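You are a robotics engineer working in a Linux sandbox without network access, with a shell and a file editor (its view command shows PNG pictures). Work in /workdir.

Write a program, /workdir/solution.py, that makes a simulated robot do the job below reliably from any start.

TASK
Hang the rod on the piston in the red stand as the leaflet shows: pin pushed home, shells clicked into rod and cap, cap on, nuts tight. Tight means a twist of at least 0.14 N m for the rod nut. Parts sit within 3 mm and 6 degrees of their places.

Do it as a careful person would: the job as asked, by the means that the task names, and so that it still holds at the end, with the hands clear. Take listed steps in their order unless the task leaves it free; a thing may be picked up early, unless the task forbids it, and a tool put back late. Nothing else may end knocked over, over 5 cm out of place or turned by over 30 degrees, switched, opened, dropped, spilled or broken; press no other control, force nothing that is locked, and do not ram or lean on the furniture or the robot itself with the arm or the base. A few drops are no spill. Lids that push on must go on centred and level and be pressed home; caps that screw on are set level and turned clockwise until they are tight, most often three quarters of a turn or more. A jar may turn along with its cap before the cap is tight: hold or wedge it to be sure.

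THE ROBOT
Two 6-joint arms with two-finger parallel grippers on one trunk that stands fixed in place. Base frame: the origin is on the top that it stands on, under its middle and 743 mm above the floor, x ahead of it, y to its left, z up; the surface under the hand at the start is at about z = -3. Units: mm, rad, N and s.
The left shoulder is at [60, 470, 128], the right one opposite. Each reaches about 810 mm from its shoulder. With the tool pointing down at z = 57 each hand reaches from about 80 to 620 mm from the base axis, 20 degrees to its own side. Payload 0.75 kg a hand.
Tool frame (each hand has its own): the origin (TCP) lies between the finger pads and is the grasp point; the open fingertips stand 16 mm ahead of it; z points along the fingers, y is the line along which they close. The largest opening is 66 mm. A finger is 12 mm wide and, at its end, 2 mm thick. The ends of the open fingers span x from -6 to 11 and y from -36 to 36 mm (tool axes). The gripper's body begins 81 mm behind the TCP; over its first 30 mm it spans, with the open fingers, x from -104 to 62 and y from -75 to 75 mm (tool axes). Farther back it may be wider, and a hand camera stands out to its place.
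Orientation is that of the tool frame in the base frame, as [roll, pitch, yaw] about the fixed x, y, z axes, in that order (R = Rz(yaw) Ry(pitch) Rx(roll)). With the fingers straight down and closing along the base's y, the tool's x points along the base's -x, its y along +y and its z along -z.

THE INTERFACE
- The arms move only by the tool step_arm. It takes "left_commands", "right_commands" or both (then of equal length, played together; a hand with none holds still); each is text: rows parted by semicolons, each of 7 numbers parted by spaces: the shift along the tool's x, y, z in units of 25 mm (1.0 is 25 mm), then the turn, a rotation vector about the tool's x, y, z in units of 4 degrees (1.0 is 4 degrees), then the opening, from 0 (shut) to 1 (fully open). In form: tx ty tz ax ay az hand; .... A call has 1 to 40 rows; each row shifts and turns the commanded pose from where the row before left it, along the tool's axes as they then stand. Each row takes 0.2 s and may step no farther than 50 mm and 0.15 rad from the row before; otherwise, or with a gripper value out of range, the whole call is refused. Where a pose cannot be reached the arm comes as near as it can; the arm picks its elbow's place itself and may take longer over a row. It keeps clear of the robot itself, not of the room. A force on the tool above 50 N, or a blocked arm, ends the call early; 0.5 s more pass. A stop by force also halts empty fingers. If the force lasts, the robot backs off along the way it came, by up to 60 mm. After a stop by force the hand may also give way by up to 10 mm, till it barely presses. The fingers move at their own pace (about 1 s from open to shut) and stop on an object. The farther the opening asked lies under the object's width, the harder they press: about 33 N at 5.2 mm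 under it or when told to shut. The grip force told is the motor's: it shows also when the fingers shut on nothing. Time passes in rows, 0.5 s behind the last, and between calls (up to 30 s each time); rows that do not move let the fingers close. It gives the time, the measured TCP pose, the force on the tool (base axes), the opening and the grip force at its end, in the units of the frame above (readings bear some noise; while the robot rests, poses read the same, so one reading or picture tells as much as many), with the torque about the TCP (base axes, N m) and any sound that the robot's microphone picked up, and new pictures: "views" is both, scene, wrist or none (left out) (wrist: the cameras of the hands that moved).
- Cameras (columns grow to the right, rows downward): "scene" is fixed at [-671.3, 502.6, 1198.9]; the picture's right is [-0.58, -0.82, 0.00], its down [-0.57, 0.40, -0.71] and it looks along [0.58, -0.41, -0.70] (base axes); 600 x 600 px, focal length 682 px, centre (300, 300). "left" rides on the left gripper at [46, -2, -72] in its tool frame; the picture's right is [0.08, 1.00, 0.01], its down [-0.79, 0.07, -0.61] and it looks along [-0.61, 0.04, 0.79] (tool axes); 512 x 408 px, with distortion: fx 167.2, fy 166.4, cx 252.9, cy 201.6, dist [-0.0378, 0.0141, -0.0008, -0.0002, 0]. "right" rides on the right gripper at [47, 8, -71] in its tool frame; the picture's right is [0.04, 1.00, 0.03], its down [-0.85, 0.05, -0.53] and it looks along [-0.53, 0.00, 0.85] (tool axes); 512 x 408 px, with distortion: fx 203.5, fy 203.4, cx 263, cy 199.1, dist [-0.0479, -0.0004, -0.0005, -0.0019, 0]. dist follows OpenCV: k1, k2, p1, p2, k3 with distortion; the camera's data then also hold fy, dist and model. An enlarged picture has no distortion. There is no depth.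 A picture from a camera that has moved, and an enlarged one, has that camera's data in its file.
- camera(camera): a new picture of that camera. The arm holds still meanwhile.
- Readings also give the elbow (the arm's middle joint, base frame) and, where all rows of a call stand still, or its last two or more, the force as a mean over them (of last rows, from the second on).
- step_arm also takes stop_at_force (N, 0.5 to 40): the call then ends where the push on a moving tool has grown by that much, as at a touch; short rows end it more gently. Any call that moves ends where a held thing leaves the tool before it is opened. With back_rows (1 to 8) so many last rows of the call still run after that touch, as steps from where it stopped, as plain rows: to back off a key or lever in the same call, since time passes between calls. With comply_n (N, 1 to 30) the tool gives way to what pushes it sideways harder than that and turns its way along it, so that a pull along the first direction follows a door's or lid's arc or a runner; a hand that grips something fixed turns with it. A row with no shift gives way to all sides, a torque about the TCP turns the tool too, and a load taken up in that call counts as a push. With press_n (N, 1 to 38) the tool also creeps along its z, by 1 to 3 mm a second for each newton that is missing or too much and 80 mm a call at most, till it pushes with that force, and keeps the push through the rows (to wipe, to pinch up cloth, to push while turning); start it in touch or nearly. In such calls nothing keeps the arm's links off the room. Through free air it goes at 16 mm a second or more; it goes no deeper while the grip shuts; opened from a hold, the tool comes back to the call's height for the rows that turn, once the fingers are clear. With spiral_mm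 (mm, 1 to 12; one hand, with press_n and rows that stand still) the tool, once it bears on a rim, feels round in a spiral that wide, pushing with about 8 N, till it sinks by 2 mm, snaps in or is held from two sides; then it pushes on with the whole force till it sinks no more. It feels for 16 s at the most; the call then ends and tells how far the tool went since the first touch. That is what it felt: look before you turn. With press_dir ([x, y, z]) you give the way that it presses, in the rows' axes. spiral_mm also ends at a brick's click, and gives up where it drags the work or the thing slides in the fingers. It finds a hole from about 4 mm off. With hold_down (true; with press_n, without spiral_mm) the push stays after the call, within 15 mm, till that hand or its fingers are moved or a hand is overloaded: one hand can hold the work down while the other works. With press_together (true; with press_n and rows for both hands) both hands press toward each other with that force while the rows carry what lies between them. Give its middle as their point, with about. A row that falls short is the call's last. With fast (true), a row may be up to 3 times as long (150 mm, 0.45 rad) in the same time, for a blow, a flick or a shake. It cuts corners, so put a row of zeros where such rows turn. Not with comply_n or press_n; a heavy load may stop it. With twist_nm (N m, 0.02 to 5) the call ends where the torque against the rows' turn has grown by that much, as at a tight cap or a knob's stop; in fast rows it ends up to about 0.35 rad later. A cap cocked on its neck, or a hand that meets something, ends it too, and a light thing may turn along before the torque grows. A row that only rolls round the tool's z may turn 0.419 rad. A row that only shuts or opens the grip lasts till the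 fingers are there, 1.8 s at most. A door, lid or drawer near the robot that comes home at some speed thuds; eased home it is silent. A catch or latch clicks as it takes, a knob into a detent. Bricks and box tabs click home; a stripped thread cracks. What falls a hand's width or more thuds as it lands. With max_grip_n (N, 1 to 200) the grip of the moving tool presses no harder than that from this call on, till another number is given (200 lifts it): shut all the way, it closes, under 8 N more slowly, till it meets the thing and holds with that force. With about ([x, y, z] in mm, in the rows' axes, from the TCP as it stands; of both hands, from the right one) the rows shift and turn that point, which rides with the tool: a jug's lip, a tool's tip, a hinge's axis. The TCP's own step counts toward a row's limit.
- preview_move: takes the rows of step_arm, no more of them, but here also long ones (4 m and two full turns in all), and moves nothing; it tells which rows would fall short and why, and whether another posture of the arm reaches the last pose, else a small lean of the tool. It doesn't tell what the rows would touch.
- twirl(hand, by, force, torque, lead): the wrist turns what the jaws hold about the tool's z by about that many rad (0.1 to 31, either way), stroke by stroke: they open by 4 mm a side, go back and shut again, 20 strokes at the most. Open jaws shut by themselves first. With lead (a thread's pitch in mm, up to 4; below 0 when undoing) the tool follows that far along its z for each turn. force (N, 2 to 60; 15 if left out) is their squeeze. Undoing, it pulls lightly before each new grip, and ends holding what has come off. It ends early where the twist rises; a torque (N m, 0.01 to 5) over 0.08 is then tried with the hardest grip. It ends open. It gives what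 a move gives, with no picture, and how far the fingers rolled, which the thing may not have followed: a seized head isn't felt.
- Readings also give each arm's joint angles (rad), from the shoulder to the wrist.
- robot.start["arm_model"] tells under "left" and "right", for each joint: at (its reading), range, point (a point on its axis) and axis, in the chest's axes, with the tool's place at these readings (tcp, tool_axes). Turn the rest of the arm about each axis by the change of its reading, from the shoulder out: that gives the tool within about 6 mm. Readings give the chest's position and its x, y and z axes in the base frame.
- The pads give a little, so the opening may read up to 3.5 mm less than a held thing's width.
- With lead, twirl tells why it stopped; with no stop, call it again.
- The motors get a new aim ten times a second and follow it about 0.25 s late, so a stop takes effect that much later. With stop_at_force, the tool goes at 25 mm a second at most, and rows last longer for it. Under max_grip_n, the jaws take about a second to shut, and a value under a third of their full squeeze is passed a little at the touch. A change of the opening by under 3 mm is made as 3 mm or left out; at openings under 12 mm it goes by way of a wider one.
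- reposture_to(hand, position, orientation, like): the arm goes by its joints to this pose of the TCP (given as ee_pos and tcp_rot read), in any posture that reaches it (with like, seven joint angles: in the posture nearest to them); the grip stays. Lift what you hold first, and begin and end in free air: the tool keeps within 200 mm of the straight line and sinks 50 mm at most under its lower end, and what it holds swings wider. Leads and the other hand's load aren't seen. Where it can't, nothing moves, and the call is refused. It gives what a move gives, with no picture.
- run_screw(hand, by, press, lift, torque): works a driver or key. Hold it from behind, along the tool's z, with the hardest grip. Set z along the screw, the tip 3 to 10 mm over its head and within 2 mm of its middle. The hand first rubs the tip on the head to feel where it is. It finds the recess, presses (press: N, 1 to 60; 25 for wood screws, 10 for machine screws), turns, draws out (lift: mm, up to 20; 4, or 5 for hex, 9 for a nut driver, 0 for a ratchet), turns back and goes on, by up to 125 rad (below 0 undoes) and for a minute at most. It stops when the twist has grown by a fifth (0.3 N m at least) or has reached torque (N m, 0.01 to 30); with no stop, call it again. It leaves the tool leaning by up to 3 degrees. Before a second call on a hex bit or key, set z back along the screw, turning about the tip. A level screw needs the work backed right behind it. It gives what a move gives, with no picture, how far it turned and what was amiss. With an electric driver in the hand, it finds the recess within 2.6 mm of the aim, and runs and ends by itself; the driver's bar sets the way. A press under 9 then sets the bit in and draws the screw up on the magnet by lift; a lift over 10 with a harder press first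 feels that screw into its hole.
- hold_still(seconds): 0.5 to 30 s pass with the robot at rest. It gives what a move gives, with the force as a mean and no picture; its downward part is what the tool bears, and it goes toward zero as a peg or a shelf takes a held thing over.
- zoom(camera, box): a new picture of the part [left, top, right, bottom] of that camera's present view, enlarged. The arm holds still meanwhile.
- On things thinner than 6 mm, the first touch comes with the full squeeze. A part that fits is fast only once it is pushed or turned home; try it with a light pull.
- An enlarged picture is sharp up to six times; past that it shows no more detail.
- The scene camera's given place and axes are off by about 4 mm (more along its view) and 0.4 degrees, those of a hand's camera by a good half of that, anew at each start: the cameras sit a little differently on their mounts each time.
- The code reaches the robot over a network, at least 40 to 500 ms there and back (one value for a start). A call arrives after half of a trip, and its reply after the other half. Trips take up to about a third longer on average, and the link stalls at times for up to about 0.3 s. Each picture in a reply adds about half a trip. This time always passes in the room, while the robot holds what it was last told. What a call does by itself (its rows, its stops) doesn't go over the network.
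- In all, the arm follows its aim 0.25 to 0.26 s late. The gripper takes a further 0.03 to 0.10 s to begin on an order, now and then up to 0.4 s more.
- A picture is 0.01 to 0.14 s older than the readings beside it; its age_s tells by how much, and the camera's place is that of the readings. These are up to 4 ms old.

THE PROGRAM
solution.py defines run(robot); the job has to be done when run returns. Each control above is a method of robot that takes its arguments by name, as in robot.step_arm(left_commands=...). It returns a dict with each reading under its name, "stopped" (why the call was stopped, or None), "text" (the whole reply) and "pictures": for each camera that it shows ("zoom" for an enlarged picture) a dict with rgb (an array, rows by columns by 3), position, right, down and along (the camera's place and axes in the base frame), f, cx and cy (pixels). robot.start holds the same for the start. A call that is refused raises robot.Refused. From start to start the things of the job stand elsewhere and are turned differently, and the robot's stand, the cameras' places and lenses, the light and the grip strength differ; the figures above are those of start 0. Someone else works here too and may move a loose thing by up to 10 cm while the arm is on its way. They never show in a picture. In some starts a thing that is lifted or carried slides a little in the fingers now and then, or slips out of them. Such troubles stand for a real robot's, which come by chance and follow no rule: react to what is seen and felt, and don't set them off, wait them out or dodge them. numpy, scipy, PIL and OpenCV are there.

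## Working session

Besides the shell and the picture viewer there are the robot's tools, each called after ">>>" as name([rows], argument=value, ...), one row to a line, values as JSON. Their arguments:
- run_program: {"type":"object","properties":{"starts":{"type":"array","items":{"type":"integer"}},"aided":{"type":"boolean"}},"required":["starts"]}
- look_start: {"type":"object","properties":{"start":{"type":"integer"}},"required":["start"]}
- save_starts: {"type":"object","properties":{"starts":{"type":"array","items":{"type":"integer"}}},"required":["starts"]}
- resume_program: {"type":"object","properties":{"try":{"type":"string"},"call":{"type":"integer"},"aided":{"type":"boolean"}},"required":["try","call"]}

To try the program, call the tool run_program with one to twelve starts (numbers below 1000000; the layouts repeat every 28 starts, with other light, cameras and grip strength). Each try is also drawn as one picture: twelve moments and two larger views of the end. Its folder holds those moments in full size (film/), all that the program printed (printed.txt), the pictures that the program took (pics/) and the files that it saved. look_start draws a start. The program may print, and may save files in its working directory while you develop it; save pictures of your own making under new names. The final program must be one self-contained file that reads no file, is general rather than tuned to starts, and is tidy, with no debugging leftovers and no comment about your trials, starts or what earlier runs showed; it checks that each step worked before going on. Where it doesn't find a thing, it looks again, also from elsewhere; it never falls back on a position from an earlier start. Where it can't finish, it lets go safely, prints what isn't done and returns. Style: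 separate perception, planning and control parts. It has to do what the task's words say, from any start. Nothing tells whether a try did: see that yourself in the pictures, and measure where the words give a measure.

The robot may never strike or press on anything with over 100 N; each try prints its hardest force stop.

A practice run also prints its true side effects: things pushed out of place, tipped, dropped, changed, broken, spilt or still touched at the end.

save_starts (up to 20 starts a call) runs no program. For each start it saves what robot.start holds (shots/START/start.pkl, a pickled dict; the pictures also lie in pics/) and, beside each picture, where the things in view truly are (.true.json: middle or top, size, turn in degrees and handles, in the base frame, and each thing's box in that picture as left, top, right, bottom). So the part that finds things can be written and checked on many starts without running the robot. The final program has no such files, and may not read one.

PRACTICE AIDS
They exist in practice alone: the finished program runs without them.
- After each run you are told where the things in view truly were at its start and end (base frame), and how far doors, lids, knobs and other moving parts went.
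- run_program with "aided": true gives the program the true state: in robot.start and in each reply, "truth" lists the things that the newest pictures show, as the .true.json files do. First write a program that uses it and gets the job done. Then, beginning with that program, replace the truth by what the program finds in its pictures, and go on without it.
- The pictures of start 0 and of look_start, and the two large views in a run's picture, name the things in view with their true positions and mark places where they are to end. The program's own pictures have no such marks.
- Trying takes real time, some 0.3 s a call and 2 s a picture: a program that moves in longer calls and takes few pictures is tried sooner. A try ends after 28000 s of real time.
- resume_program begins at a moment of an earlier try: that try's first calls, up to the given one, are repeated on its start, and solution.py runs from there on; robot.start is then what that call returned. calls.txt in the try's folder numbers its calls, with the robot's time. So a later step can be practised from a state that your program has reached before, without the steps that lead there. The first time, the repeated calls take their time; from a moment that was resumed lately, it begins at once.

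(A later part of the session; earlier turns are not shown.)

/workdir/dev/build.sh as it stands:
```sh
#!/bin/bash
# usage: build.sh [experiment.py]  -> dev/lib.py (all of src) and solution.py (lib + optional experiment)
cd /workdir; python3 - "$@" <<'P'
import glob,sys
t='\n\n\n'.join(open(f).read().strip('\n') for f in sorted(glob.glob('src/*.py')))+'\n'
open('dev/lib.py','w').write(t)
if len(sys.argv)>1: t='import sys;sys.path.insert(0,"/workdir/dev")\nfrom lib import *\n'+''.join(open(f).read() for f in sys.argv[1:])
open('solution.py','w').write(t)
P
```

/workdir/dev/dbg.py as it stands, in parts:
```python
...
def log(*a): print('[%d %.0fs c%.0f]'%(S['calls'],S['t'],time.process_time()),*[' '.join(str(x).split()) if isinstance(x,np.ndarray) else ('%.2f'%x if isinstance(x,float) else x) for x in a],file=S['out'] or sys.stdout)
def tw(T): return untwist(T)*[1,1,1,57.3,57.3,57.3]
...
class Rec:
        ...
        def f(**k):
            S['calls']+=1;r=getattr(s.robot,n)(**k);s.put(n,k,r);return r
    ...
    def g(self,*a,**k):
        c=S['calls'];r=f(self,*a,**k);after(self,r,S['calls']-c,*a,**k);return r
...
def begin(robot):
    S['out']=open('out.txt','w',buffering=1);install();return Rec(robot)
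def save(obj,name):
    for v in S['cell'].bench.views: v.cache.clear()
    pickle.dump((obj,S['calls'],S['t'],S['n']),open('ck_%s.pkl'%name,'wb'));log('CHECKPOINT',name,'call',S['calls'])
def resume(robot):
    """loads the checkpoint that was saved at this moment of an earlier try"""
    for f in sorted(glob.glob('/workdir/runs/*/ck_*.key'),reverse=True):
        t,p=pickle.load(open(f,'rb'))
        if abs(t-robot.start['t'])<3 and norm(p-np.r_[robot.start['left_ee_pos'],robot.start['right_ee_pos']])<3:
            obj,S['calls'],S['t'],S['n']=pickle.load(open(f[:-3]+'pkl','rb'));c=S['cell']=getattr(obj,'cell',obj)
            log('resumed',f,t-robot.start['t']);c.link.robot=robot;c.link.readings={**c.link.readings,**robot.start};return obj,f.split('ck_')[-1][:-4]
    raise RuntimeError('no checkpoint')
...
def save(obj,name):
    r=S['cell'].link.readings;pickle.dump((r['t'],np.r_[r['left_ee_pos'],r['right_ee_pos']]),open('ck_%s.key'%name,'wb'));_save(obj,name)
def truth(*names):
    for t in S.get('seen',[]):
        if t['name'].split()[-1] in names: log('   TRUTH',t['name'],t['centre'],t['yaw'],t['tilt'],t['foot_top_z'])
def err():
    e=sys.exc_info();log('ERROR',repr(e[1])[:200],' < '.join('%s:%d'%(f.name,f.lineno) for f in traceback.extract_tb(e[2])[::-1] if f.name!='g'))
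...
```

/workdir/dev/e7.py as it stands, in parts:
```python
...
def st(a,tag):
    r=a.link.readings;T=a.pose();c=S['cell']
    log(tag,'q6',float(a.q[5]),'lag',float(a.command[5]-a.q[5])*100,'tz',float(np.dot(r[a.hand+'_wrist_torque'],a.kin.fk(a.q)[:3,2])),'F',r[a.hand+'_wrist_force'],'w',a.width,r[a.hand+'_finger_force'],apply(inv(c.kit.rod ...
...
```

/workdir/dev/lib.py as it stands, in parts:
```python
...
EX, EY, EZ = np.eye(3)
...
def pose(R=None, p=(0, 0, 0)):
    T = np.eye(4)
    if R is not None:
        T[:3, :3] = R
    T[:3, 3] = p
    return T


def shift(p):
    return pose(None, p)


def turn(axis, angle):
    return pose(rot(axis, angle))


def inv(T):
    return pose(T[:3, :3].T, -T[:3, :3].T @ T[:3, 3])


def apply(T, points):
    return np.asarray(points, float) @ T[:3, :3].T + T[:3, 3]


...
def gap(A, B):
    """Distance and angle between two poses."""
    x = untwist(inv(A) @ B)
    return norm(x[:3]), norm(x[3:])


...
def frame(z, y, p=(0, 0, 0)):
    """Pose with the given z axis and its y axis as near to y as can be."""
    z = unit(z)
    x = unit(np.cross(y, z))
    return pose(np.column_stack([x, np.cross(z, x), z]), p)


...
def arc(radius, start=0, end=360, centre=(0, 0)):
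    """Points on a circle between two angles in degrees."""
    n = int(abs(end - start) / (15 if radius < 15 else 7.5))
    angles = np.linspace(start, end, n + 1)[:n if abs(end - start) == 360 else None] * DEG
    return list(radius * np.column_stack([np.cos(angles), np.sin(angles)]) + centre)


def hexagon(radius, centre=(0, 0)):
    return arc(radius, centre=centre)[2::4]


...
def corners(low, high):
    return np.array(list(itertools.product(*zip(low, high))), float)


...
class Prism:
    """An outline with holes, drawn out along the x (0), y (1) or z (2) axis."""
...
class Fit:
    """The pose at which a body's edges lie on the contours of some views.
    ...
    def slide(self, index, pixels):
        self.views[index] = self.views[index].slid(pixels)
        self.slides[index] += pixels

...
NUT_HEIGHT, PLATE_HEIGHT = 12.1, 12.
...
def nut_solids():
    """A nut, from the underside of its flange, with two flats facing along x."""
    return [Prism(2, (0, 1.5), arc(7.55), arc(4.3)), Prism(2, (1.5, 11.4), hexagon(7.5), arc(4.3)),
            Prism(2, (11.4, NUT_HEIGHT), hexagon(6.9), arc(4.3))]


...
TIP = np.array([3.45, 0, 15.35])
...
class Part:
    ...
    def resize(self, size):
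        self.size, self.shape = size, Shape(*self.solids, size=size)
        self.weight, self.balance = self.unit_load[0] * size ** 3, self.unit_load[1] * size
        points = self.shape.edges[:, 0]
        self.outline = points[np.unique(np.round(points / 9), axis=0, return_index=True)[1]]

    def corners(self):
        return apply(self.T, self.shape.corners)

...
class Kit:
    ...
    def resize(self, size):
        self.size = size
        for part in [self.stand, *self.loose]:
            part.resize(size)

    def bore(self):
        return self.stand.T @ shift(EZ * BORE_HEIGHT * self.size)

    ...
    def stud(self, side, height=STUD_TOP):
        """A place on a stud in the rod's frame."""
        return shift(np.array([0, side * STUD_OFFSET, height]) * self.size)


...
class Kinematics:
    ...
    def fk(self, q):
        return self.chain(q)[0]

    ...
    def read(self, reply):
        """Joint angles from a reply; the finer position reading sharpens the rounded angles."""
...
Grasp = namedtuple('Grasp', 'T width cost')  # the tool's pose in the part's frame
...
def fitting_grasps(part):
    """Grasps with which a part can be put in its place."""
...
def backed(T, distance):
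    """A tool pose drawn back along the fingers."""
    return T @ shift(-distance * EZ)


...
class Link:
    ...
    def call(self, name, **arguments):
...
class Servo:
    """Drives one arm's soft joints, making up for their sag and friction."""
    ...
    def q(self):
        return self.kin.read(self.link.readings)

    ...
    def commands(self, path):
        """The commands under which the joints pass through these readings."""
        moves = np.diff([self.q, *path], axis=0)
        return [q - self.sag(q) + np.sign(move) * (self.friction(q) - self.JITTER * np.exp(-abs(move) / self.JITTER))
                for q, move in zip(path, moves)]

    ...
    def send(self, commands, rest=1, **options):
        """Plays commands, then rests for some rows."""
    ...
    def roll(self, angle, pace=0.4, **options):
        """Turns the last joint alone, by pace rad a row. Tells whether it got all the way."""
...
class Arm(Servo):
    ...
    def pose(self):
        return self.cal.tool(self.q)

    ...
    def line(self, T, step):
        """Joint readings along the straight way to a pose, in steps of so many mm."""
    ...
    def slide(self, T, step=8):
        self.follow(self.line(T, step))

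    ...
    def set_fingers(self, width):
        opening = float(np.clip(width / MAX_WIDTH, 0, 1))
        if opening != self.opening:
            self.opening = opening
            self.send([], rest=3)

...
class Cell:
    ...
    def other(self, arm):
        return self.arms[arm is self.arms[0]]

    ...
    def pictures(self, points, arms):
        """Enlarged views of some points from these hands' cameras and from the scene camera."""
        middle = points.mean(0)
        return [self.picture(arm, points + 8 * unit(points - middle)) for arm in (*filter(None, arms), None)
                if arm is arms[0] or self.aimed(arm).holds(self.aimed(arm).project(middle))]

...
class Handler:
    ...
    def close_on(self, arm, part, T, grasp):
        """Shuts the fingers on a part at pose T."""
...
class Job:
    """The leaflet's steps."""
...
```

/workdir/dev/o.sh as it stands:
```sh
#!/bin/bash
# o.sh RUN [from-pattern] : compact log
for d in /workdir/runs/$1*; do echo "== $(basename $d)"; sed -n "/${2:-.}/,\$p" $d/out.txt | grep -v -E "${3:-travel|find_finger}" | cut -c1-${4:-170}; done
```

```bash
cd /workdir && dev/o.sh 022 . 'travel|fit|TRUTH' 150; dev/o.sh 022 | grep TRUTH | sed 's/shell[^t]*t[0-9]*//g'
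```

```text
== 022_start10
[485 838s c0] resumed /workdir/runs/020_start10/ck_put_cap.key 0.00
[497 857s c1] settle right 3 err [-0.29 -0.29 -0.5 ] deg 0.49
[499 859s c1] push right 2 missing -0.17 err [-0.8 -0.88 -0.18] deg 0.16 F [3.8, 3.4, -0.6]
[501 863s c1] [(np.float64(-2.42), 19), (np.float64(-1.37), 31), (np.float64(-0.32), 31), (np.float64(0.72), 31), (np.float64(1.77), 31), (np.float64(
[515 900s c3] settle right 3 err [ 0.14 -0.29 -0.51] deg 0.31
[521 905s c4] settle right 2 err [-0.01 -0.14 -0.17] deg 0.17
[521 905s c4] hold [ -1.36 -0.44 19.5 -172.63 -46.35 2.77]
[527 912s c4] push right 6 missing 5.65 err [-0.26 0.36 5.65] deg 0.60 F [1.1, 2.1, 7.4]
[527 912s c4] fed q6 -2.43 lag 0.11 tz -0.02 F [1.1, 2.1, 7.4] w 11.50 32.20 [ 1.25 -28.83 155.62]
[527 912s c4] CHECKPOINT fed call 527
[528 915s c4] rolled q6 0.19 lag 0.01 tz -0.10 F [-1.3, -3.5, 4.6] w 11.50 31.70 [ 0.82 -29.78 154.84]
[529 919s c4] rolled q6 2.80 lag 0.54 tz -0.06 F [0.0, -1.0, 3.1] w 11.50 31.90 [ 1.36 -29. 154.18]
[530 920s c4] open q6 2.81 lag 0.33 tz -0.05 F [0.4, -0.6, 0.8] w 20.60 0.00 [ 1.23 -29.55 151.41]
[533 920s c4] nut [ -0.03 -29.98 154.57 0.8 1.29 49.53]
[534 926s c4] back q6 -2.42 lag -0.64 tz 0.06 F [-0.7, -1.0, 0.8] w 20.60 0.10 [ 1.31 -29.1 149.25]
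[535 927s c4] settle right 1 err [-0.59 0.02 1.37] deg 0.50
[536 928s c4] shut q6 -2.25 lag 0.23 tz -0.02 F [1.6, 4.7, 1.0] w 12.20 9.30 [ -0.58 -30.2 156.36]
[537 932s c4] rolled q6 0.37 lag -0.30 tz -0.08 F [1.4, 4.3, -0.1] w 12.20 9.20 [ -0.05 -29.78 156.32]
[538 935s c4] rolled q6 2.99 lag -0.49 tz -0.08 F [2.5, 7.7, 1.0] w 12.20 9.10 [ -0.04 -29.43 156.33]
[539 936s c4] open q6 2.99 lag -0.85 tz -0.06 F [0.7, 2.9, -1.2] w 21.10 0.10 [ -0.3 -30.26 156.39]
[542 936s c4] nut [ -0.15 -30.48 153.61 1.28 0.62 99.31]
[543 942s c4] back q6 -2.24 lag -1.51 tz 0.05 F [1.7, 6.5, 1.1] w 21.10 0.10 [ 0.61 -30.48 155.3 ]
[544 943s c4] settle right 1 err [-0.47 0.22 -1.18] deg 0.22
[545 945s c4] shut q6 -2.05 lag -0.24 tz -0.08 F [0.7, 0.3, 4.0] w 12.00 10.70 [ -0.4 -29.85 152.69]
[546 948s c4] rolled q6 0.56 lag 0.26 tz -0.08 F [-0.6, -3.1, 0.3] w 12.00 10.90 [ -0.83 -29.7 151.81]
[547 951s c4]   >> step_arm right hand out of reach, approached as far as the arm can: row 11 (row 11: joint 6 at its end (1 is at the shoulder); shor
[547 951s c4] rolled q6 3.05 lag 12.93 tz -0.08 F [-0.1, -0.5, -0.8] w 12.00 10.40 [ -0.5 -29.2 151.35]
[548 953s c4] open q6 3.05 lag 12.89 tz -0.11 F [1.3, 3.5, 1.7] w 21.10 0.00 [ -0.26 -28.73 150.47]
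[551 953s c5] nut [ -0.27 -30.31 152.53 1.61 0.55 168.56]
[552 958s c5] back q6 -2.17 lag 11.53 tz 0.03 F [0.3, 0.4, 1.0] w 21.10 0.00 [ -1.08 -31.04 149.15]
[556 962s c5] settle right 4 err [ 0.4 -0.16 0.93] deg 0.51
[557 964s c5] shut q6 -2.22 lag 0.17 tz -0.05 F [0.6, 2.9, 6.7] w 12.00 11.20 [ 1.28 -28.82 154.58]
[558 967s c5] rolled q6 0.40 lag 0.67 tz -0.07 F [-0.3, -2.1, 1.3] w 12.00 10.50 [ 0.41 -28.43 153.9 ]
[559 970s c5] rolled q6 3.01 lag 0.57 tz -0.11 F [0.0, -1.6, 1.8] w 12.00 11.40 [ 1.04 -28.48 153.45]
[560 972s c5] open q6 3.02 lag 0.03 tz -0.11 F [-0.7, -5.4, -1.0] w 21.10 0.10 [ 1.03 -28.4 153.43]
[563 972s c5] nut [ 1.34 -29.59 152.25 -2.26 -0.71 -134.91]
[564 977s c5] back q6 -2.21 lag -0.23 tz 0.07 F [-1.6, -3.1, -1.6] w 21.10 0.00 [ 0.96 -27.28 153.03]
[566 980s c5] settle right 2 err [0.53 0.61 0.13] deg 0.10
[567 981s c5] shut q6 -2.16 lag -0.09 tz 0.02 F [1.2, 2.3, 5.5] w 12.20 10.20 [ 2.11 -28.05 152.89]
[568 984s c5] rolled q6 0.46 lag 0.29 tz -0.07 F [-2.3, -8.2, -0.3] w 12.20 10.20 [ 0.23 -28.87 152.48]
[569 988s c5] rolled q6 3.05 lag 2.82 tz -0.05 F [-0.6, -3.0, 0.8] w 12.00 9.80 [ 0.85 -27.48 151.24]
[570 989s c5] open q6 3.05 lag 2.52 tz -0.06 F [1.1, 4.2, 2.0] w 21.10 0.00 [ 1.28 -27.39 150.07]
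[573 989s c5] nut [ -0.25 -29.57 150.78 -2.01 -0.18 -78.05]
[574 994s c5] back q6 -2.17 lag 1.65 tz 0.09 F [-0.5, -2.2, -0.6] w 21.10 0.00 [ 0.5 -28.4 149.36]
[577 997s c5] settle right 3 err [-0.09 -0.29 0.68] deg 0.32
[578 999s c5] shut q6 -2.09 lag 0.13 tz -0.08 F [0.0, -3.5, 2.1] w 12.00 10.10 [ 0.27 -28.68 152.19]
[579 1002s c5] rolled q6 0.52 lag 0.48 tz -0.09 F [-0.7, -0.3, 4.0] w 12.00 10.00 [ 0.08 -26.53 152.07]
[580 1005s c5]   >> step_arm right hand out of reach, approached as far as the arm can: row 11 (row 11: joint 6 at its end (1 is at the shoulder); sho
[580 1005s c5] rolled q6 3.05 lag 9.21 tz -0.06 F [0.5, 2.1, 2.1] w 12.00 9.90 [ 0.13 -26.12 151.89]
[581 1007s c5] open q6 3.05 lag 8.81 tz -0.06 F [-1.3, -1.5, -1.3] w 21.10 0.00 [ 0.13 -26.34 151.89]
[584 1007s c6] nut [ -0.16 -30.54 149.49 -0.92 1.23 -3.24]
[585 1012s c6] back q6 -2.17 lag 7.61 tz 0.07 F [-0.6, 0.0, -1.2] w 21.10 0.10 [ 0.97 -30.1 149.19]
[589 1016s c6] settle right 4 err [ 0.91 -0.23 0.7 ] deg 0.26
[590 1018s c6] shut q6 -2.35 lag 0.48 tz -0.04 F [-1.4, -6.0, -0.1] w 12.00 10.80 [ 0.37 -30.52 149.88]
[591 1021s c6] rolled q6 0.28 lag -0.21 tz -0.12 F [-0.2, -1.5, 0.1] w 12.00 10.30 [ -1.03 -29.32 149.82]
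[592 1023s c6]   >> step_arm stopped in row 6 (right hand): the held thing left the tool; the commanded pose is now the measured one
[592 1023s c6] rolled q6 1.57 lag 0.00 tz 0.07 F [-0.4, 0.9, -0.3] w 9.40 0.10 [ -4.91 -28.04 148.61]
[595 1023s c6] nut [ -9.62 -29.49 148.86 -0.22 1.28 137.3 ]
[595 1023s c6] CHECKPOINT run call 595
[533 920s c4]    TRUTH rod[ 0 -1 73] y180 t0 pin[0 0 3] y270 t90 cap[  0  -1 139] y0 t180   nut[  2 -31 158] y240 t0
[542 936s c4]    TRUTH rod[ 1 -1 73] y180 t0 pin[1 0 3] y270 t90 cap[  1  -1 139] y0 t180   nut[  3 -31 157] y291 t0
[551 953s c5]    TRUTH rod[ 1  0 73] y180 t0 pin[0 0 3] y270 t90 cap[  1  -1 139] y0 t180   nut[  2 -30 156] y347 t0
[563 972s c5]    TRUTH rod[ 1 -1 73] y180 t1 pin[0 0 3] y270 t90 cap[  1  -1 139] y0 t179   nut[  2 -31 155] y50 t1
[573 989s c5]    TRUTH rod[ 1 -1 73] y180 t1 pin[0 0 3] y270 t90 cap[  1  -2 139] y0 t179   nut[  2 -32 154] y108 t1
[584 1007s c6]    TRUTH rod[ 1  0 73] y180 t0 pin[1 0 3] y270 t90 cap[  1   0 139] y0 t180   nut[  2 -29 153] y169 t0
[595 1023s c6]    TRUTH rod[ 2  0 73] y-180 t2 pin[0 0 3] y-94 t89 cap[  5   0 139] y1 t178   nut[  5 -29 153] y-342 t2
```

```bash
cd /workdir
cat > dev/e8.py <<'E'
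from dbg import *
from e7 import st
def run(robot):
    robot=begin(robot);j,name=resume(robot);c=j.cell;j=Job(c);kit=c.kit;k=kit.size
    try:
        nut,rod=kit.nuts[0],kit.rod;side=-np.sign(rod.T[1,1]);arm=c.arms[1];g=fitting_grasps(nut)[0]
        play=(0.5,0.5,0.2,0.02,0.02,0.06);scene=apply(nut.T,corners((-35,-35,-55),(35,35,25)))
        def look():
            place=inv(rod.T)@nut.T;place[:2,3]=kit.stud(side)[:2,3]
            v=c.pictures(scene,[arm,c.other(arm)]);f=Fit(rod.shape,v,rod.T,play,1.,pivot=(0,0,0));rod.T=f.T
            nut.T=Fit(nut.shape,f.views,rod.T@place,[1,1,1,.01,.01,.3],.15).T;log('nut',tw(inv(rod.T)@nut.T)/[k,k,k,1,1,1],'rod',tw(inv(kit.bore())@rod.T@(rod.twins[1] if rod.T[:3,0]@kit.bore()[:3,0]<0 else np.eye(4))));truth('rod','piston')
        for i in range(4):
            arm.set_fingers(25);arm.slide(backed(arm.pose(),14));arm.roll(-1-arm.q[5]);look()
            T=min((nut.T@t for t in nut.twins),key=lambda T:gap(T@g.T,arm.pose())[1])
            j.hands.close_on(arm,nut,T,g);st(arm,'shut');hold=inv(arm.pose())@nut.T
            if i<2:
                for n in range(10):
                    ok=arm.roll(0.04);st(arm,'rolled')
                    if not ok: break
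            else:
                arm.roll(0.8,[0.03,0.1][i-2],twist_nm=0.25);st(arm,'twist')
            nut.T=arm.pose()@hold
        arm.set_fingers(25);arm.slide(backed(arm.pose(),24));look()
    except Exception: err()
E
dev/build.sh dev/e8.py
```

```text
(no output)
```

>>> resume_program(try="022_start10", call=595, aided=true)

```text
start 10: the program ran to its end; ended at 1128 s after 79 calls; force stops 0; side effects: none; picture: runs/023_start10/film.png
truly, at the start (base frame, mm): studded rod middle [47.0, 214.0, 6.0], turned -172.0 degrees; wrist pin middle [115.0, 341.0, 17.0], turned -84.0 degrees; rod cap middle [399.0, -263.0, 10.0], turned 169.0 degrees; bearing shell middle [296.0, -94.0, 6.0], turned 97.0 degrees; bearing shell middle [305.0, -28.0, 6.0], turned 140.0 degrees; rod nut middle [262.0, -267.0, 1.0], turned 164.0 degrees; rod nut middle [188.0, -123.0, 1.0], turned -65.0 degrees; leaflet middle [358.0, 322.0, 133.0], turned -100.0 degrees; bare piston middle [158.0, 24.0, 33.0], turned -174.0 degrees
truly, at the end (base frame, mm): studded rod middle [158.0, 24.0, 106.0], turned -3.0 degrees; wrist pin middle [159.0, 24.0, 36.0], turned 86.0 degrees; rod cap middle [158.0, 24.0, 172.0], turned 177.0 degrees; bearing shell middle [159.0, 24.0, 145.0], turned 177.0 degrees; bearing shell middle [158.0, 24.0, 168.0], turned 176.0 degrees; rod nut middle [157.0, -5.0, 186.0], turned -175.0 degrees; rod nut middle [188.0, -123.0, 1.0], turned -65.0 degrees; bare piston middle [159.0, 24.0, 33.0], turned 176.0 degrees; leaflet middle [358.0, 322.0, 133.0], turned -100.0 degrees
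```

```bash
cd /workdir && dev/o.sh 023 . 'travel|fit|settle' 150
```

```text
== 023_start10
[595 1023s c0] resumed /workdir/runs/022_start10/ck_run.key -1.10
[601 1030s c1] nut [ -0.12 -30.4 148.65 -0.18 1.11 166.96] rod [ 0.63 -0.63 -0.69 -0.34 0.06 -7.65]
[601 1030s c1]    TRUTH studded rod [158.0, 24.0, 106.0] -2.00 0 [22.0, 189.0]
[601 1030s c1]    TRUTH bare piston [158.0, 23.0, 33.0] 178.00 0 [7.0, 59.0]
[609 1041s c1] push right 4 missing -1.54 err [ 0.45 -0.54 -1.53] deg 0.17 F [0.0, 3.2, 2.5]
[610 1043s c1] shut q6 -1.04 lag 0.37 tz 0.05 F [-2.3, -7.5, -0.2] w 13.40 31.80 [ 0.24 -31.2 147.71]
[611 1044s c1] rolled q6 -1.01 lag 1.00 tz -0.17 F [-0.3, -0.3, 1.2] w 13.40 32.30 [ 0.44 -30.93 147.74]
[612 1045s c1] rolled q6 -0.97 lag 1.01 tz -0.13 F [-0.6, -6.7, -0.1] w 13.40 32.40 [ 0.34 -30.99 147.71]
[613 1046s c1] rolled q6 -0.93 lag 1.02 tz -0.18 F [-0.8, -1.2, 0.6] w 13.20 31.70 [ 0.45 -30.93 147.75]
[614 1047s c1] rolled q6 -0.89 lag 0.96 tz -0.09 F [-0.5, -1.9, 0.9] w 13.20 32.10 [ 0.43 -30.94 147.73]
[615 1048s c1] rolled q6 -0.85 lag 0.94 tz -0.11 F [0.3, -1.1, 1.0] w 13.20 32.60 [ 0.43 -30.95 147.73]
[616 1050s c1] rolled q6 -0.81 lag 1.00 tz -0.07 F [-0.4, -1.0, 1.1] w 11.50 32.40 [ 1.37 -31.13 147.75]
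[617 1051s c1] rolled q6 -0.77 lag 1.40 tz -0.06 F [-0.9, -5.0, 0.3] w 11.50 32.30 [ 1.38 -31.15 147.74]
[618 1052s c1] rolled q6 -0.73 lag 1.29 tz -0.11 F [-1.3, -3.7, 0.1] w 11.50 32.10 [ 1.37 -31.12 147.75]
[619 1053s c1] rolled q6 -0.69 lag 1.08 tz -0.10 F [-1.4, -7.7, -0.7] w 11.50 32.60 [ 1.27 -31.26 147.73]
[620 1055s c1] rolled q6 -0.65 lag 1.22 tz -0.10 F [-1.9, -6.2, 0.1] w 11.50 32.10 [ 1.28 -31.37 147.63]
[626 1059s c2] nut [ -0.04 -30.42 148.39 -0.47 0.59 171.56] rod [ 0.5 -0.69 -0.68 -0.73 0.05 -7.01]
[626 1059s c2]    TRUTH studded rod [158.0, 24.0, 106.0] -1.00 1 [22.0, 189.0]
[626 1059s c2]    TRUTH bare piston [158.0, 23.0, 33.0] 179.00 0 [7.0, 59.0]
[631 1067s c2] push right 1 missing 0.34 err [-0.33 0.6 0.33] deg 0.25 F [0.7, -0.2, 1.9]
[632 1068s c2] shut q6 -1.13 lag 0.08 tz -0.04 F [-0.9, -3.6, 0.9] w 13.40 31.20 [ -0.35 -29.08 148.63]
[633 1070s c2] rolled q6 -1.10 lag 0.98 tz -0.11 F [1.7, 6.7, 8.8] w 13.40 31.80 [ -0.57 -29.08 148.65]
[634 1071s c2] rolled q6 -1.05 lag 0.14 tz -0.05 F [-0.6, -6.6, -0.6] w 13.40 31.90 [ -0.73 -29.83 148.31]
[635 1072s c2] rolled q6 -1.02 lag 0.84 tz -0.12 F [1.2, 2.6, 6.6] w 13.20 32.00 [ -0.64 -29.38 148.34]
[636 1073s c2] rolled q6 -0.98 lag 0.92 tz -0.14 F [0.1, -1.4, 3.5] w 13.20 32.00 [ -1.05 -29.26 148.33]
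[637 1074s c2] rolled q6 -0.93 lag 0.41 tz -0.14 F [-1.1, -2.2, 0.4] w 13.20 32.00 [ -1.06 -29.4 148.31]
[638 1076s c2] rolled q6 -0.89 lag 0.22 tz -0.09 F [0.4, -3.2, 0.8] w 13.20 31.20 [ -1.06 -29.27 148.24]
[639 1077s c2] rolled q6 -0.85 lag 0.43 tz -0.06 F [-1.1, -7.1, 0.6] w 13.20 32.50 [ -1.45 -29.62 148.14]
[640 1078s c2] rolled q6 -0.81 lag 0.37 tz -0.00 F [-2.3, -7.8, -0.5] w 13.00 32.60 [ -1.47 -29.56 148.01]
[641 1079s c2] rolled q6 -0.78 lag 0.90 tz -0.03 F [1.9, 5.7, 8.9] w 12.70 32.00 [ -1.18 -28.87 148.04]
[642 1080s c2] rolled q6 -0.73 lag -0.03 tz -0.04 F [1.1, 0.3, 2.1] w 12.00 31.90 [ -1.39 -28.67 147.94]
[648 1085s c2] nut [ 0.07 -30.41 148.48 -0.71 0.29 172.21] rod [-0.24 -0.58 -0.7 -0.12 -0.1 -3.21]
[648 1085s c2]    TRUTH studded rod [157.0, 24.0, 106.0] 3.00 0 [23.0, 189.0]
[648 1085s c2]    TRUTH bare piston [158.0, 24.0, 33.0] -177.00 0 [7.0, 59.0]
[656 1096s c2] push right 4 missing -0.07 err [ 0.29 0.68 -0.07] deg 0.42 F [0.8, 2.5, 2.6]
[657 1098s c2] shut q6 -1.21 lag 0.08 tz 0.06 F [-1.1, -4.6, 0.0] w 13.40 32.20 [ 0.11 -29.54 148.67]
[658 1107s c2] twist q6 -0.41 lag 0.77 tz -0.17 F [0.3, 4.6, 7.6] w 11.80 32.30 [ -0.66 -29.05 148.31]
[664 1112s c3] nut [ -0.08 -30.41 148.56 -0.1 -0.02 103.09] rod [-0.37 -0.23 -0.69 0.55 -0.02 -7.57]
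[664 1112s c3]    TRUTH studded rod [158.0, 24.0, 106.0] -2.00 1 [22.0, 189.0]
[664 1112s c3]    TRUTH bare piston [158.0, 24.0, 33.0] 178.00 0 [7.0, 59.0]
[667 1117s c3] push right 2 missing 0.23 err [ 0.5 -0.43 0.23] deg 0.25 F [-0.1, -0.9, 3.1]
[668 1119s c3] shut q6 -0.97 lag -0.30 tz 0.06 F [-1.7, -4.3, 0.8] w 13.40 32.30 [ 0.42 -30.06 148.93]
[669 1123s c3] twist q6 -0.19 lag 1.35 tz -0.24 F [0.1, 0.5, 5.2] w 12.00 32.60 [ 0.18 -30.09 148.9 ]
[674 1126s c3] nut [ 0.26 -30.35 148.5 0.1 0.16 38.57] rod [-0.25 -0.37 -0.68 -0.12 0.26 -9.18]
[674 1126s c3]    TRUTH studded rod [158.0, 24.0, 106.0] -3.00 0 [23.0, 189.0]
[674 1126s c3]    TRUTH bare piston [159.0, 24.0, 33.0] 176.00 0 [7.0, 59.0]
```

```bash
cd /workdir && python3 - <<'E'
from PIL import Image
import glob
fs=sorted(glob.glob('runs/021_start10/pics/57[789]_zoom.png'))
ims=[]
for f,c in zip(fs,[(267,210),(232,185),(300,255)]):
    im=Image.open(f).crop((c[0]-60,c[1]-60,c[0]+60,c[1]+60)).resize((360,360),Image.LANCZOS);ims.append(im)
o=Image.new('RGB',(1080,360+308))
for i,m in enumerate(ims): o.paste(m,(360*i,0))
f=sorted(glob.glob('runs/023_start10/fit*.jpg'))[-1]
o.paste(Image.open(f).resize((1080,308)),(0,360))
o.save('/tmp/a.png')
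E
```

```text
(no output)
```

View /tmp/a.png

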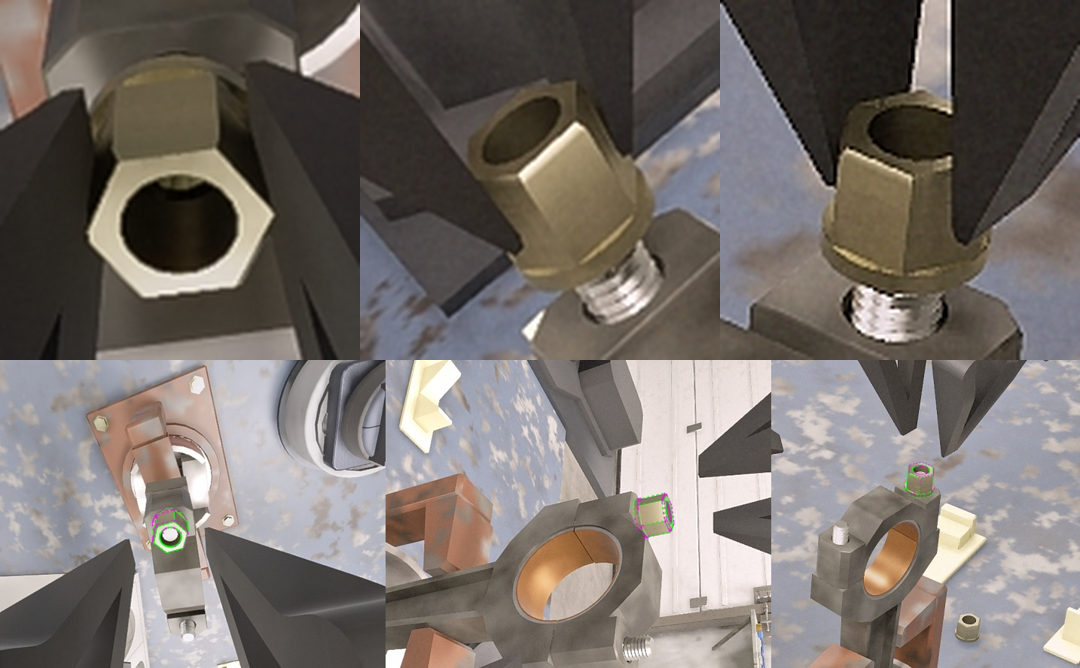

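```bash
cd /workdir
cat > dev/sub.py <<'E'
def sub(f,a,b,n=1):
    f='/workdir/src/'+f if '/' not in f else f
    import glob;f=glob.glob(f+'*')[0];s=open(f).read();assert s.count(a)>=1,(f,a);assert n==0 or s.count(a)==n,(f,a,s.count(a));open(f,'w').write(s.replace(a,b))
E
cd dev && python3 - <<'E'
from sub import sub
sub('13','''    """A nut, from the underside of its flange, with two flats facing along x."""
    return [Prism(2, (0, 1.5), arc(7.55), arc(4.3)), Prism(2, (1.5, 11.4), hexagon(7.5), arc(4.3)),
            Prism(2, (11.4, NUT_HEIGHT), hexagon(6.9), arc(4.3))]''','''    """A nut, from the underside of its flange. The fingers find it narrowest along x."""
    return [Prism(2, (0, 1.5), arc(7.55), arc(4.1)), Prism(2, (1.5, NUT_HEIGHT), arc(6.9)[::4], arc(4.1))]''')
sub('/workdir/dev/e8.py',"nut,rod=kit.nuts[0],kit.rod;","nut,rod=kit.nuts[0],kit.rod;nut.solids=nut_solids();nut.resize(k);")
sub('/workdir/dev/e8.py',"ok=arm.roll(0.04);st(arm,'rolled')","ok=arm.roll(0.05);c.link.call('hold_still',seconds=0.6);st(arm,'rolled')")
sub('/workdir/dev/e8.py',"if i<2:","if i==3:")
sub('/workdir/dev/e8.py',"range(10)","range(14)")
sub('/workdir/dev/e8.py',"[0.03,0.1][i-2]","[0.03,0.06,0.12][i]")
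E
cd ..; dev/build.sh dev/e8.py
```

```text
(no output)
```

>>> resume_program(try="022_start10", call=595, aided=true)

```text
start 10: the program ran to its end; ended at 1143 s after 83 calls; force stops 0; side effects: none; picture: runs/024_start10/film.png
truly, at the start (base frame, mm): studded rod middle [47.0, 214.0, 6.0], turned -172.0 degrees; wrist pin middle [115.0, 341.0, 17.0], turned -84.0 degrees; rod cap middle [399.0, -263.0, 10.0], turned 169.0 degrees; bearing shell middle [296.0, -94.0, 6.0], turned 97.0 degrees; bearing shell middle [305.0, -28.0, 6.0], turned 140.0 degrees; rod nut middle [262.0, -267.0, 1.0], turned 164.0 degrees; rod nut middle [188.0, -123.0, 1.0], turned -65.0 degrees; leaflet middle [358.0, 322.0, 133.0], turned -100.0 degrees; bare piston middle [158.0, 24.0, 33.0], turned -174.0 degrees
truly, at the end (base frame, mm): studded rod middle [160.0, 24.0, 106.0], turned -4.0 degrees; wrist pin middle [158.0, 24.0, 36.0], turned 86.0 degrees; rod cap middle [160.0, 25.0, 172.0], turned 176.0 degrees; bearing shell middle [160.0, 25.0, 145.0], turned 176.0 degrees; bearing shell middle [160.0, 25.0, 168.0], turned 176.0 degrees; rod nut middle [158.0, -5.0, 186.0], turned 166.0 degrees; rod nut middle [188.0, -123.0, 1.0], turned -65.0 degrees; bare piston middle [158.0, 24.0, 33.0], turned 176.0 degrees; leaflet middle [358.0, 322.0, 133.0], turned -100.0 degrees
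```

```bash
cd /workdir && dev/o.sh 024 . 'travel|fit.*rod|settle|push|TRUTH' 150
```

```text
== 024_start10
[595 1023s c1] resumed /workdir/runs/022_start10/ck_run.key -1.10
[601 1030s c1] fit88 look nut sc 0.43 [113, 63, 111] [ 0.23 0.1 -0.41 -0.52 -0.21 -1.05] sl [0.22 0.25 0.11]
[601 1030s c1] nut [ -0.23 -30.22 148.44 -0.22 0.56 136.25] rod [ 0.58 -0.72 -0.7 -0.37 0.04 -7.65]
[607 1041s c1] shut q6 -0.51 lag 0.40 tz -0.07 F [0.1, -1.7, 0.3] w 11.50 32.00 [ -0.22 -29.89 149.3 ]
[608 1051s c1] twist q6 0.29 lag 0.34 tz -0.14 F [0.1, -4.9, 4.8] w 12.50 31.50 [ -0.88 -31.9 148.9 ]
[614 1056s c2] fit90 look nut sc 0.44 [109, 110, 118] [ -0.23 0.11 0.24 -0.16 -0.16 -24.49] sl [0.06 0.05 0.09]
[614 1056s c2] nut [ -0.09 -30.57 148.28 -0.71 0.59 65.83] rod [ 0.64 -0.81 -0.69 -0.59 0.57 -9.19]
[618 1064s c2] shut q6 -1.35 lag -0.06 tz -0.04 F [2.7, 7.1, -0.2] w 11.50 31.60 [ 0.59 -30.84 147.6 ]
[619 1069s c2]   >> step_arm stopped in row 15 (right hand): the held thing left the tool; the commanded pose is now the measured one
[619 1069s c2] twist q6 -0.56 lag 0.00 tz 0.01 F [0.4, 2.6, 2.2] w 0.00 25.20 [ 7.9 -37.89 150.13]
[625 1074s c2] fit92 look nut sc 0.43 [108, 110, 117] [ -0.1 -0.2 -2.47 0.58 -0.26 -14.67] sl [0.07 0.03 0.1 ]
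[625 1074s c2] nut [ -0. -30.6 148.33 -1.44 -0.42 5.07] rod [ 0.7 -0.83 -0.73 -1.03 0.11 -4.14]
[631 1085s c2] shut q6 -1.41 lag 0.04 tz 0.05 F [0.2, 0.1, 0.1] w 11.80 32.00 [ -0.97 -31.21 148.78]
[632 1087s c2]   >> step_arm stopped in row 4 (right hand): the torque grew by the amount asked; the commanded pose is now the measured one
[632 1087s c2] twist q6 -1.05 lag 0.00 tz -0.01 F [1.0, 1.2, 1.0] w 12.00 31.20 [ -0.87 -31.2 148.87]
[638 1091s c2] fit94 look nut sc 0.42 [121, 106, 117] [ 0.13 -0.2 -0.08 0.3 -0.14 13.2 ] sl [0.02 0.09 0.11]
[638 1091s c2] nut [ 0.1 -30.55 148.36 -1.11 -0.83 -2.8 ] rod [ 0.79 -0.94 -0.74 -0.6 0.56 -9.2 ]
[645 1102s c2] shut q6 -1.19 lag 0.06 tz -0.07 F [0.2, -5.2, -1.0] w 11.80 32.20 [ -0.57 -31.22 148.46]
[647 1105s c2] rolled q6 -1.15 lag 0.71 tz -0.11 F [0.1, -2.4, 4.1] w 11.80 31.90 [ -0.57 -30.96 148.48]
[649 1107s c3] rolled q6 -1.10 lag 1.07 tz -0.19 F [1.1, -0.6, 4.4] w 11.80 31.90 [ -0.58 -30.63 148.5 ]
[651 1110s c3] rolled q6 -1.05 lag 1.15 tz -0.21 F [-0.2, -3.2, 1.6] w 11.80 31.80 [ -0.64 -29.88 148.34]
[653 1112s c3] rolled q6 -1.00 lag 1.44 tz -0.20 F [1.2, 0.6, 3.0] w 11.80 31.80 [ -0.76 -29.94 148.42]
[655 1115s c3] rolled q6 -0.95 lag 1.34 tz -0.21 F [0.8, -1.4, 2.0] w 12.00 31.80 [ -0.73 -30.13 148.41]
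[657 1118s c3] rolled q6 -0.90 lag 1.42 tz -0.25 F [1.5, 2.0, 7.6] w 12.20 31.70 [ -0.5 -30.23 148.42]
[659 1120s c3] rolled q6 -0.85 lag 1.52 tz -0.24 F [-1.5, -6.4, 2.2] w 12.50 31.50 [ -0.48 -30.63 148.5 ]
[661 1123s c3] rolled q6 -0.80 lag 1.01 tz -0.22 F [0.0, -6.2, 2.0] w 12.50 32.30 [ -0.36 -30.92 148.51]
[663 1125s c3] rolled q6 -0.76 lag 1.59 tz -0.21 F [1.0, -3.8, 5.9] w 12.70 31.80 [ -0.12 -31.03 148.53]
[665 1128s c3] rolled q6 -0.70 lag 1.08 tz -0.21 F [0.1, -7.8, 2.6] w 12.70 31.50 [ 0.18 -31.38 148.61]
[667 1131s c3] rolled q6 -0.65 lag 1.37 tz -0.23 F [-1.5, -10.9, 0.9] w 13.00 32.00 [ 0.29 -31.61 148.69]
[669 1133s c3] rolled q6 -0.60 lag 1.43 tz -0.19 F [-0.6, -10.6, 1.5] w 13.00 32.40 [ 0.03 -32.05 148.58]
[671 1136s c3] rolled q6 -0.55 lag 0.60 tz -0.08 F [-1.4, -9.1, 3.0] w 12.70 31.70 [ 0.67 -32.64 148.37]
[673 1138s c3] rolled q6 -0.50 lag 1.16 tz -0.09 F [0.2, -5.3, 4.9] w 12.50 32.40 [ 0.57 -33.01 148.43]
[678 1142s c3] fit96 look nut sc 0.45 [110, 103, 116] [ 0.75 -0.44 -0.27 0.24 0.44 30.29] sl [0.24 0.2 0.3 ]
[678 1142s c3] nut [ 0.24 -31.17 148.11 -1.39 -1.13 -12.09] rod [ 0.87 -0.86 -0.71 -0.61 0.44 -9.48]
```

```bash
cd /workdir && python3 - <<'E'
s=open('dev/e8.py').read()
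a=s.index("        for i in range(4):");b=s.index("        arm.set_fingers(25);arm.slide(backed(arm.pose(),24))")
s=s[:a]+'''        for x,d in [(0,4.5),(2,4.5),(3.5,6.5),(3.5,4.5),(3.5,2.5),(5,3),(2.5,2.5)]:
            g=Grasp(frame(-EZ,EX,d*EZ)@shift([-x,0,-TIP[2]]),13*k,0)
            arm.set_fingers(25);arm.slide(backed(arm.pose(),14));arm.roll(-1-arm.q[5]);look()
            T=min((nut.T@t for t in nut.twins),key=lambda T:gap(T@g.T,arm.pose())[1])
            j.hands.close_on(arm,nut,T,g);log('VARIANT',x,d,'nut in tool',apply(inv(arm.pose()),nut.T[:3,3])-[0,0,TIP[2]]);hold=inv(arm.pose())@nut.T
            P=arm.pose();w0=arm.width;out=[]
            for n in range(1,20):
                arm.send(arm.commands(arm.line(P@shift(x*EX)@turn(2,0.06*n)@shift(-x*EX),20)),rest=4)
                r=c.link.readings;out.append('%d/%.1f'%(-100*np.dot(r[arm.hand+'_wrist_torque'],arm.kin.fk(arm.q)[:3,2]),arm.width))
                if arm.width>w0+1.1: break
            log(w0,*out)
            nut.T=arm.pose()@hold@turn(2,0.2)
'''+s[b:]
s=s.replace("truth('rod','piston')","Y={t['name']:t['yaw'] for t in S['seen'] if t['centre'][2]>50};log('   REL',Y['rod nut']-Y['studded rod'])")
open('dev/e8.py','w').write(s)
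E
dev/build.sh dev/e8.py
```

```text
(no output)
```

>>> resume_program(try="022_start10", call=595, aided=true)

```text
start 10: the program ran to its end; ended at 1064 s after 26 calls; force stops 0; side effects: wj rod nut0 is still touched; picture: runs/025_start10/film.png
truly, at the start (base frame, mm): studded rod middle [47.0, 214.0, 6.0], turned -172.0 degrees; wrist pin middle [115.0, 341.0, 17.0], turned -84.0 degrees; rod cap middle [399.0, -263.0, 10.0], turned 169.0 degrees; bearing shell middle [296.0, -94.0, 6.0], turned 97.0 degrees; bearing shell middle [305.0, -28.0, 6.0], turned 140.0 degrees; rod nut middle [262.0, -267.0, 1.0], turned 164.0 degrees; rod nut middle [188.0, -123.0, 1.0], turned -65.0 degrees; leaflet middle [358.0, 322.0, 133.0], turned -100.0 degrees; bare piston middle [158.0, 24.0, 33.0], turned -174.0 degrees
truly, at the end (base frame, mm): studded rod middle [162.0, 26.0, 106.0], turned 6.0 degrees; wrist pin middle [158.0, 23.0, 36.0], turned 91.0 degrees; rod cap middle [164.0, 28.0, 172.0], turned -174.0 degrees; bearing shell middle [163.0, 27.0, 146.0], turned -174.0 degrees; bearing shell middle [164.0, 28.0, 168.0], turned -174.0 degrees; rod nut middle [168.0, -1.0, 187.0], turned -168.0 degrees; rod nut middle [188.0, -123.0, 1.0], turned -65.0 degrees; bare piston middle [159.0, 24.0, 33.0], turned -175.0 degrees; leaflet middle [358.0, 322.0, 133.0], turned -100.0 degrees
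```

```bash
cd /workdir && dev/o.sh 025 . 'travel|fit|settle|push|TRUTH' 190
```

```text
== 025_start10
[595 1023s c0] resumed /workdir/runs/022_start10/ck_run.key -1.10
[601 1030s c1] nut [ -0.24 -30.25 148.56 -0.3 0.55 136.27] rod [ 0.62 -0.72 -0.7 -0.37 0.05 -7.63]
[601 1030s c1]    REL -163.00
[609 1043s c1] VARIANT 0 4.50 nut in tool [-1.24 -0.35 4.73]
[621 1064s c1]   >> step_arm stopped in row 3 (right hand): the held thing left the tool; the commanded pose is now the measured one
[621 1064s c1] ERROR Failed('the right arm stopped: stopped in row 3 (right hand): the held thing left the tool; the commanded pose is now the measured one') check:1355 < send:1338 < run:21
```

```bash
cd /workdir && python3 - <<'E'
s=open('dev/e8.py').read()
s=s.replace("[(0,4.5),(2,4.5),","[(2,4.5),").replace("                arm.send(arm.commands(","                try: arm.send(arm.commands(").replace("20)),rest=4)\n","20)),rest=4)\n                except Failed: break\n")
open('dev/e8.py','w').write(s)
E
dev/build.sh dev/e8.py
```

```text
(no output)
```

>>> resume_program(try="022_start10", call=595, aided=true)

```text
start 10: the program ran to its end; ended at 1216 s after 133 calls; force stops 0; side effects: none; picture: runs/026_start10/film.png
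truly, at the start (base frame, mm): studded rod middle [47.0, 214.0, 6.0], turned -172.0 degrees; wrist pin middle [115.0, 341.0, 17.0], turned -84.0 degrees; rod cap middle [399.0, -263.0, 10.0], turned 169.0 degrees; bearing shell middle [296.0, -94.0, 6.0], turned 97.0 degrees; bearing shell middle [305.0, -28.0, 6.0], turned 140.0 degrees; rod nut middle [262.0, -267.0, 1.0], turned 164.0 degrees; rod nut middle [188.0, -123.0, 1.0], turned -65.0 degrees; leaflet middle [358.0, 322.0, 133.0], turned -100.0 degrees; bare piston middle [158.0, 24.0, 33.0], turned -174.0 degrees
truly, at the end (base frame, mm): studded rod middle [159.0, 24.0, 106.0], turned -3.0 degrees; wrist pin middle [158.0, 24.0, 36.0], turned 87.0 degrees; rod cap middle [159.0, 24.0, 172.0], turned 176.0 degrees; bearing shell middle [159.0, 24.0, 145.0], turned 177.0 degrees; bearing shell middle [159.0, 24.0, 168.0], turned 176.0 degrees; rod nut middle [157.0, -5.0, 186.0], turned 138.0 degrees; rod nut middle [188.0, -123.0, 1.0], turned -65.0 degrees; bare piston middle [158.0, 24.0, 33.0], turned 177.0 degrees; leaflet middle [358.0, 322.0, 133.0], turned -100.0 degrees
```

```bash
cd /workdir && dev/o.sh 026 . 'travel|fit|settle|push|TRUTH|] nut' 190
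```

```text
== 026_start10
[595 1023s c0] resumed /workdir/runs/022_start10/ck_run.key -1.10
[601 1030s c1]    REL -163.00
[609 1043s c1] VARIANT 2 4.50 nut in tool [ 1.85 -0.13 2.88]
[619 1062s c1] 11.80 13/11.8 19/11.8 18/11.8 24/11.8 30/12.0 29/12.0 27/12.2 28/12.5 29/12.7 20/13.0
[625 1066s c1]    REL 182.00
[629 1074s c1] VARIANT 3.50 6.50 nut in tool [1.96 0.28 5.69]
[635 1084s c1] 11.80 27/11.8 30/12.0 28/12.2 32/12.5 28/12.7 23/13.0
[641 1089s c2]    REL 180.00
[647 1099s c2] VARIANT 3.50 4.50 nut in tool [ 2.99 -0.42 1.14]
[653 1110s c2] 11.80 27/11.8 31/12.0 27/12.2 27/12.5 25/12.7 24/13.0
[659 1114s c2]    REL 178.00
[666 1126s c2] VARIANT 3.50 2.50 nut in tool [3.53 0.54 2.66]
[672 1137s c2] 12.00 25/12.0 34/12.0 30/12.2 28/12.5 26/12.7 27/13.2
[678 1141s c3]    REL 176.00
[686 1153s c3] VARIANT 5 3 nut in tool [4.5 0.03 1.91]
[692 1164s c3] 11.80 19/11.8 27/12.0 30/12.0 31/12.5 27/12.7 25/13.0
[698 1169s c3]    REL 176.00
[707 1182s c3] VARIANT 2.50 2.50 nut in tool [ 1.99 -0.43 1.01]
[723 1211s c4] 11.80 16/11.8 15/11.8 19/11.8 18/11.8 15/11.8 16/11.8 15/12.0 21/12.0 22/12.0 19/12.0 21/12.0 24/12.0 18/12.2 21/12.5 31/12.7 29/13.0
[728 1214s c4]    REL 141.00
```

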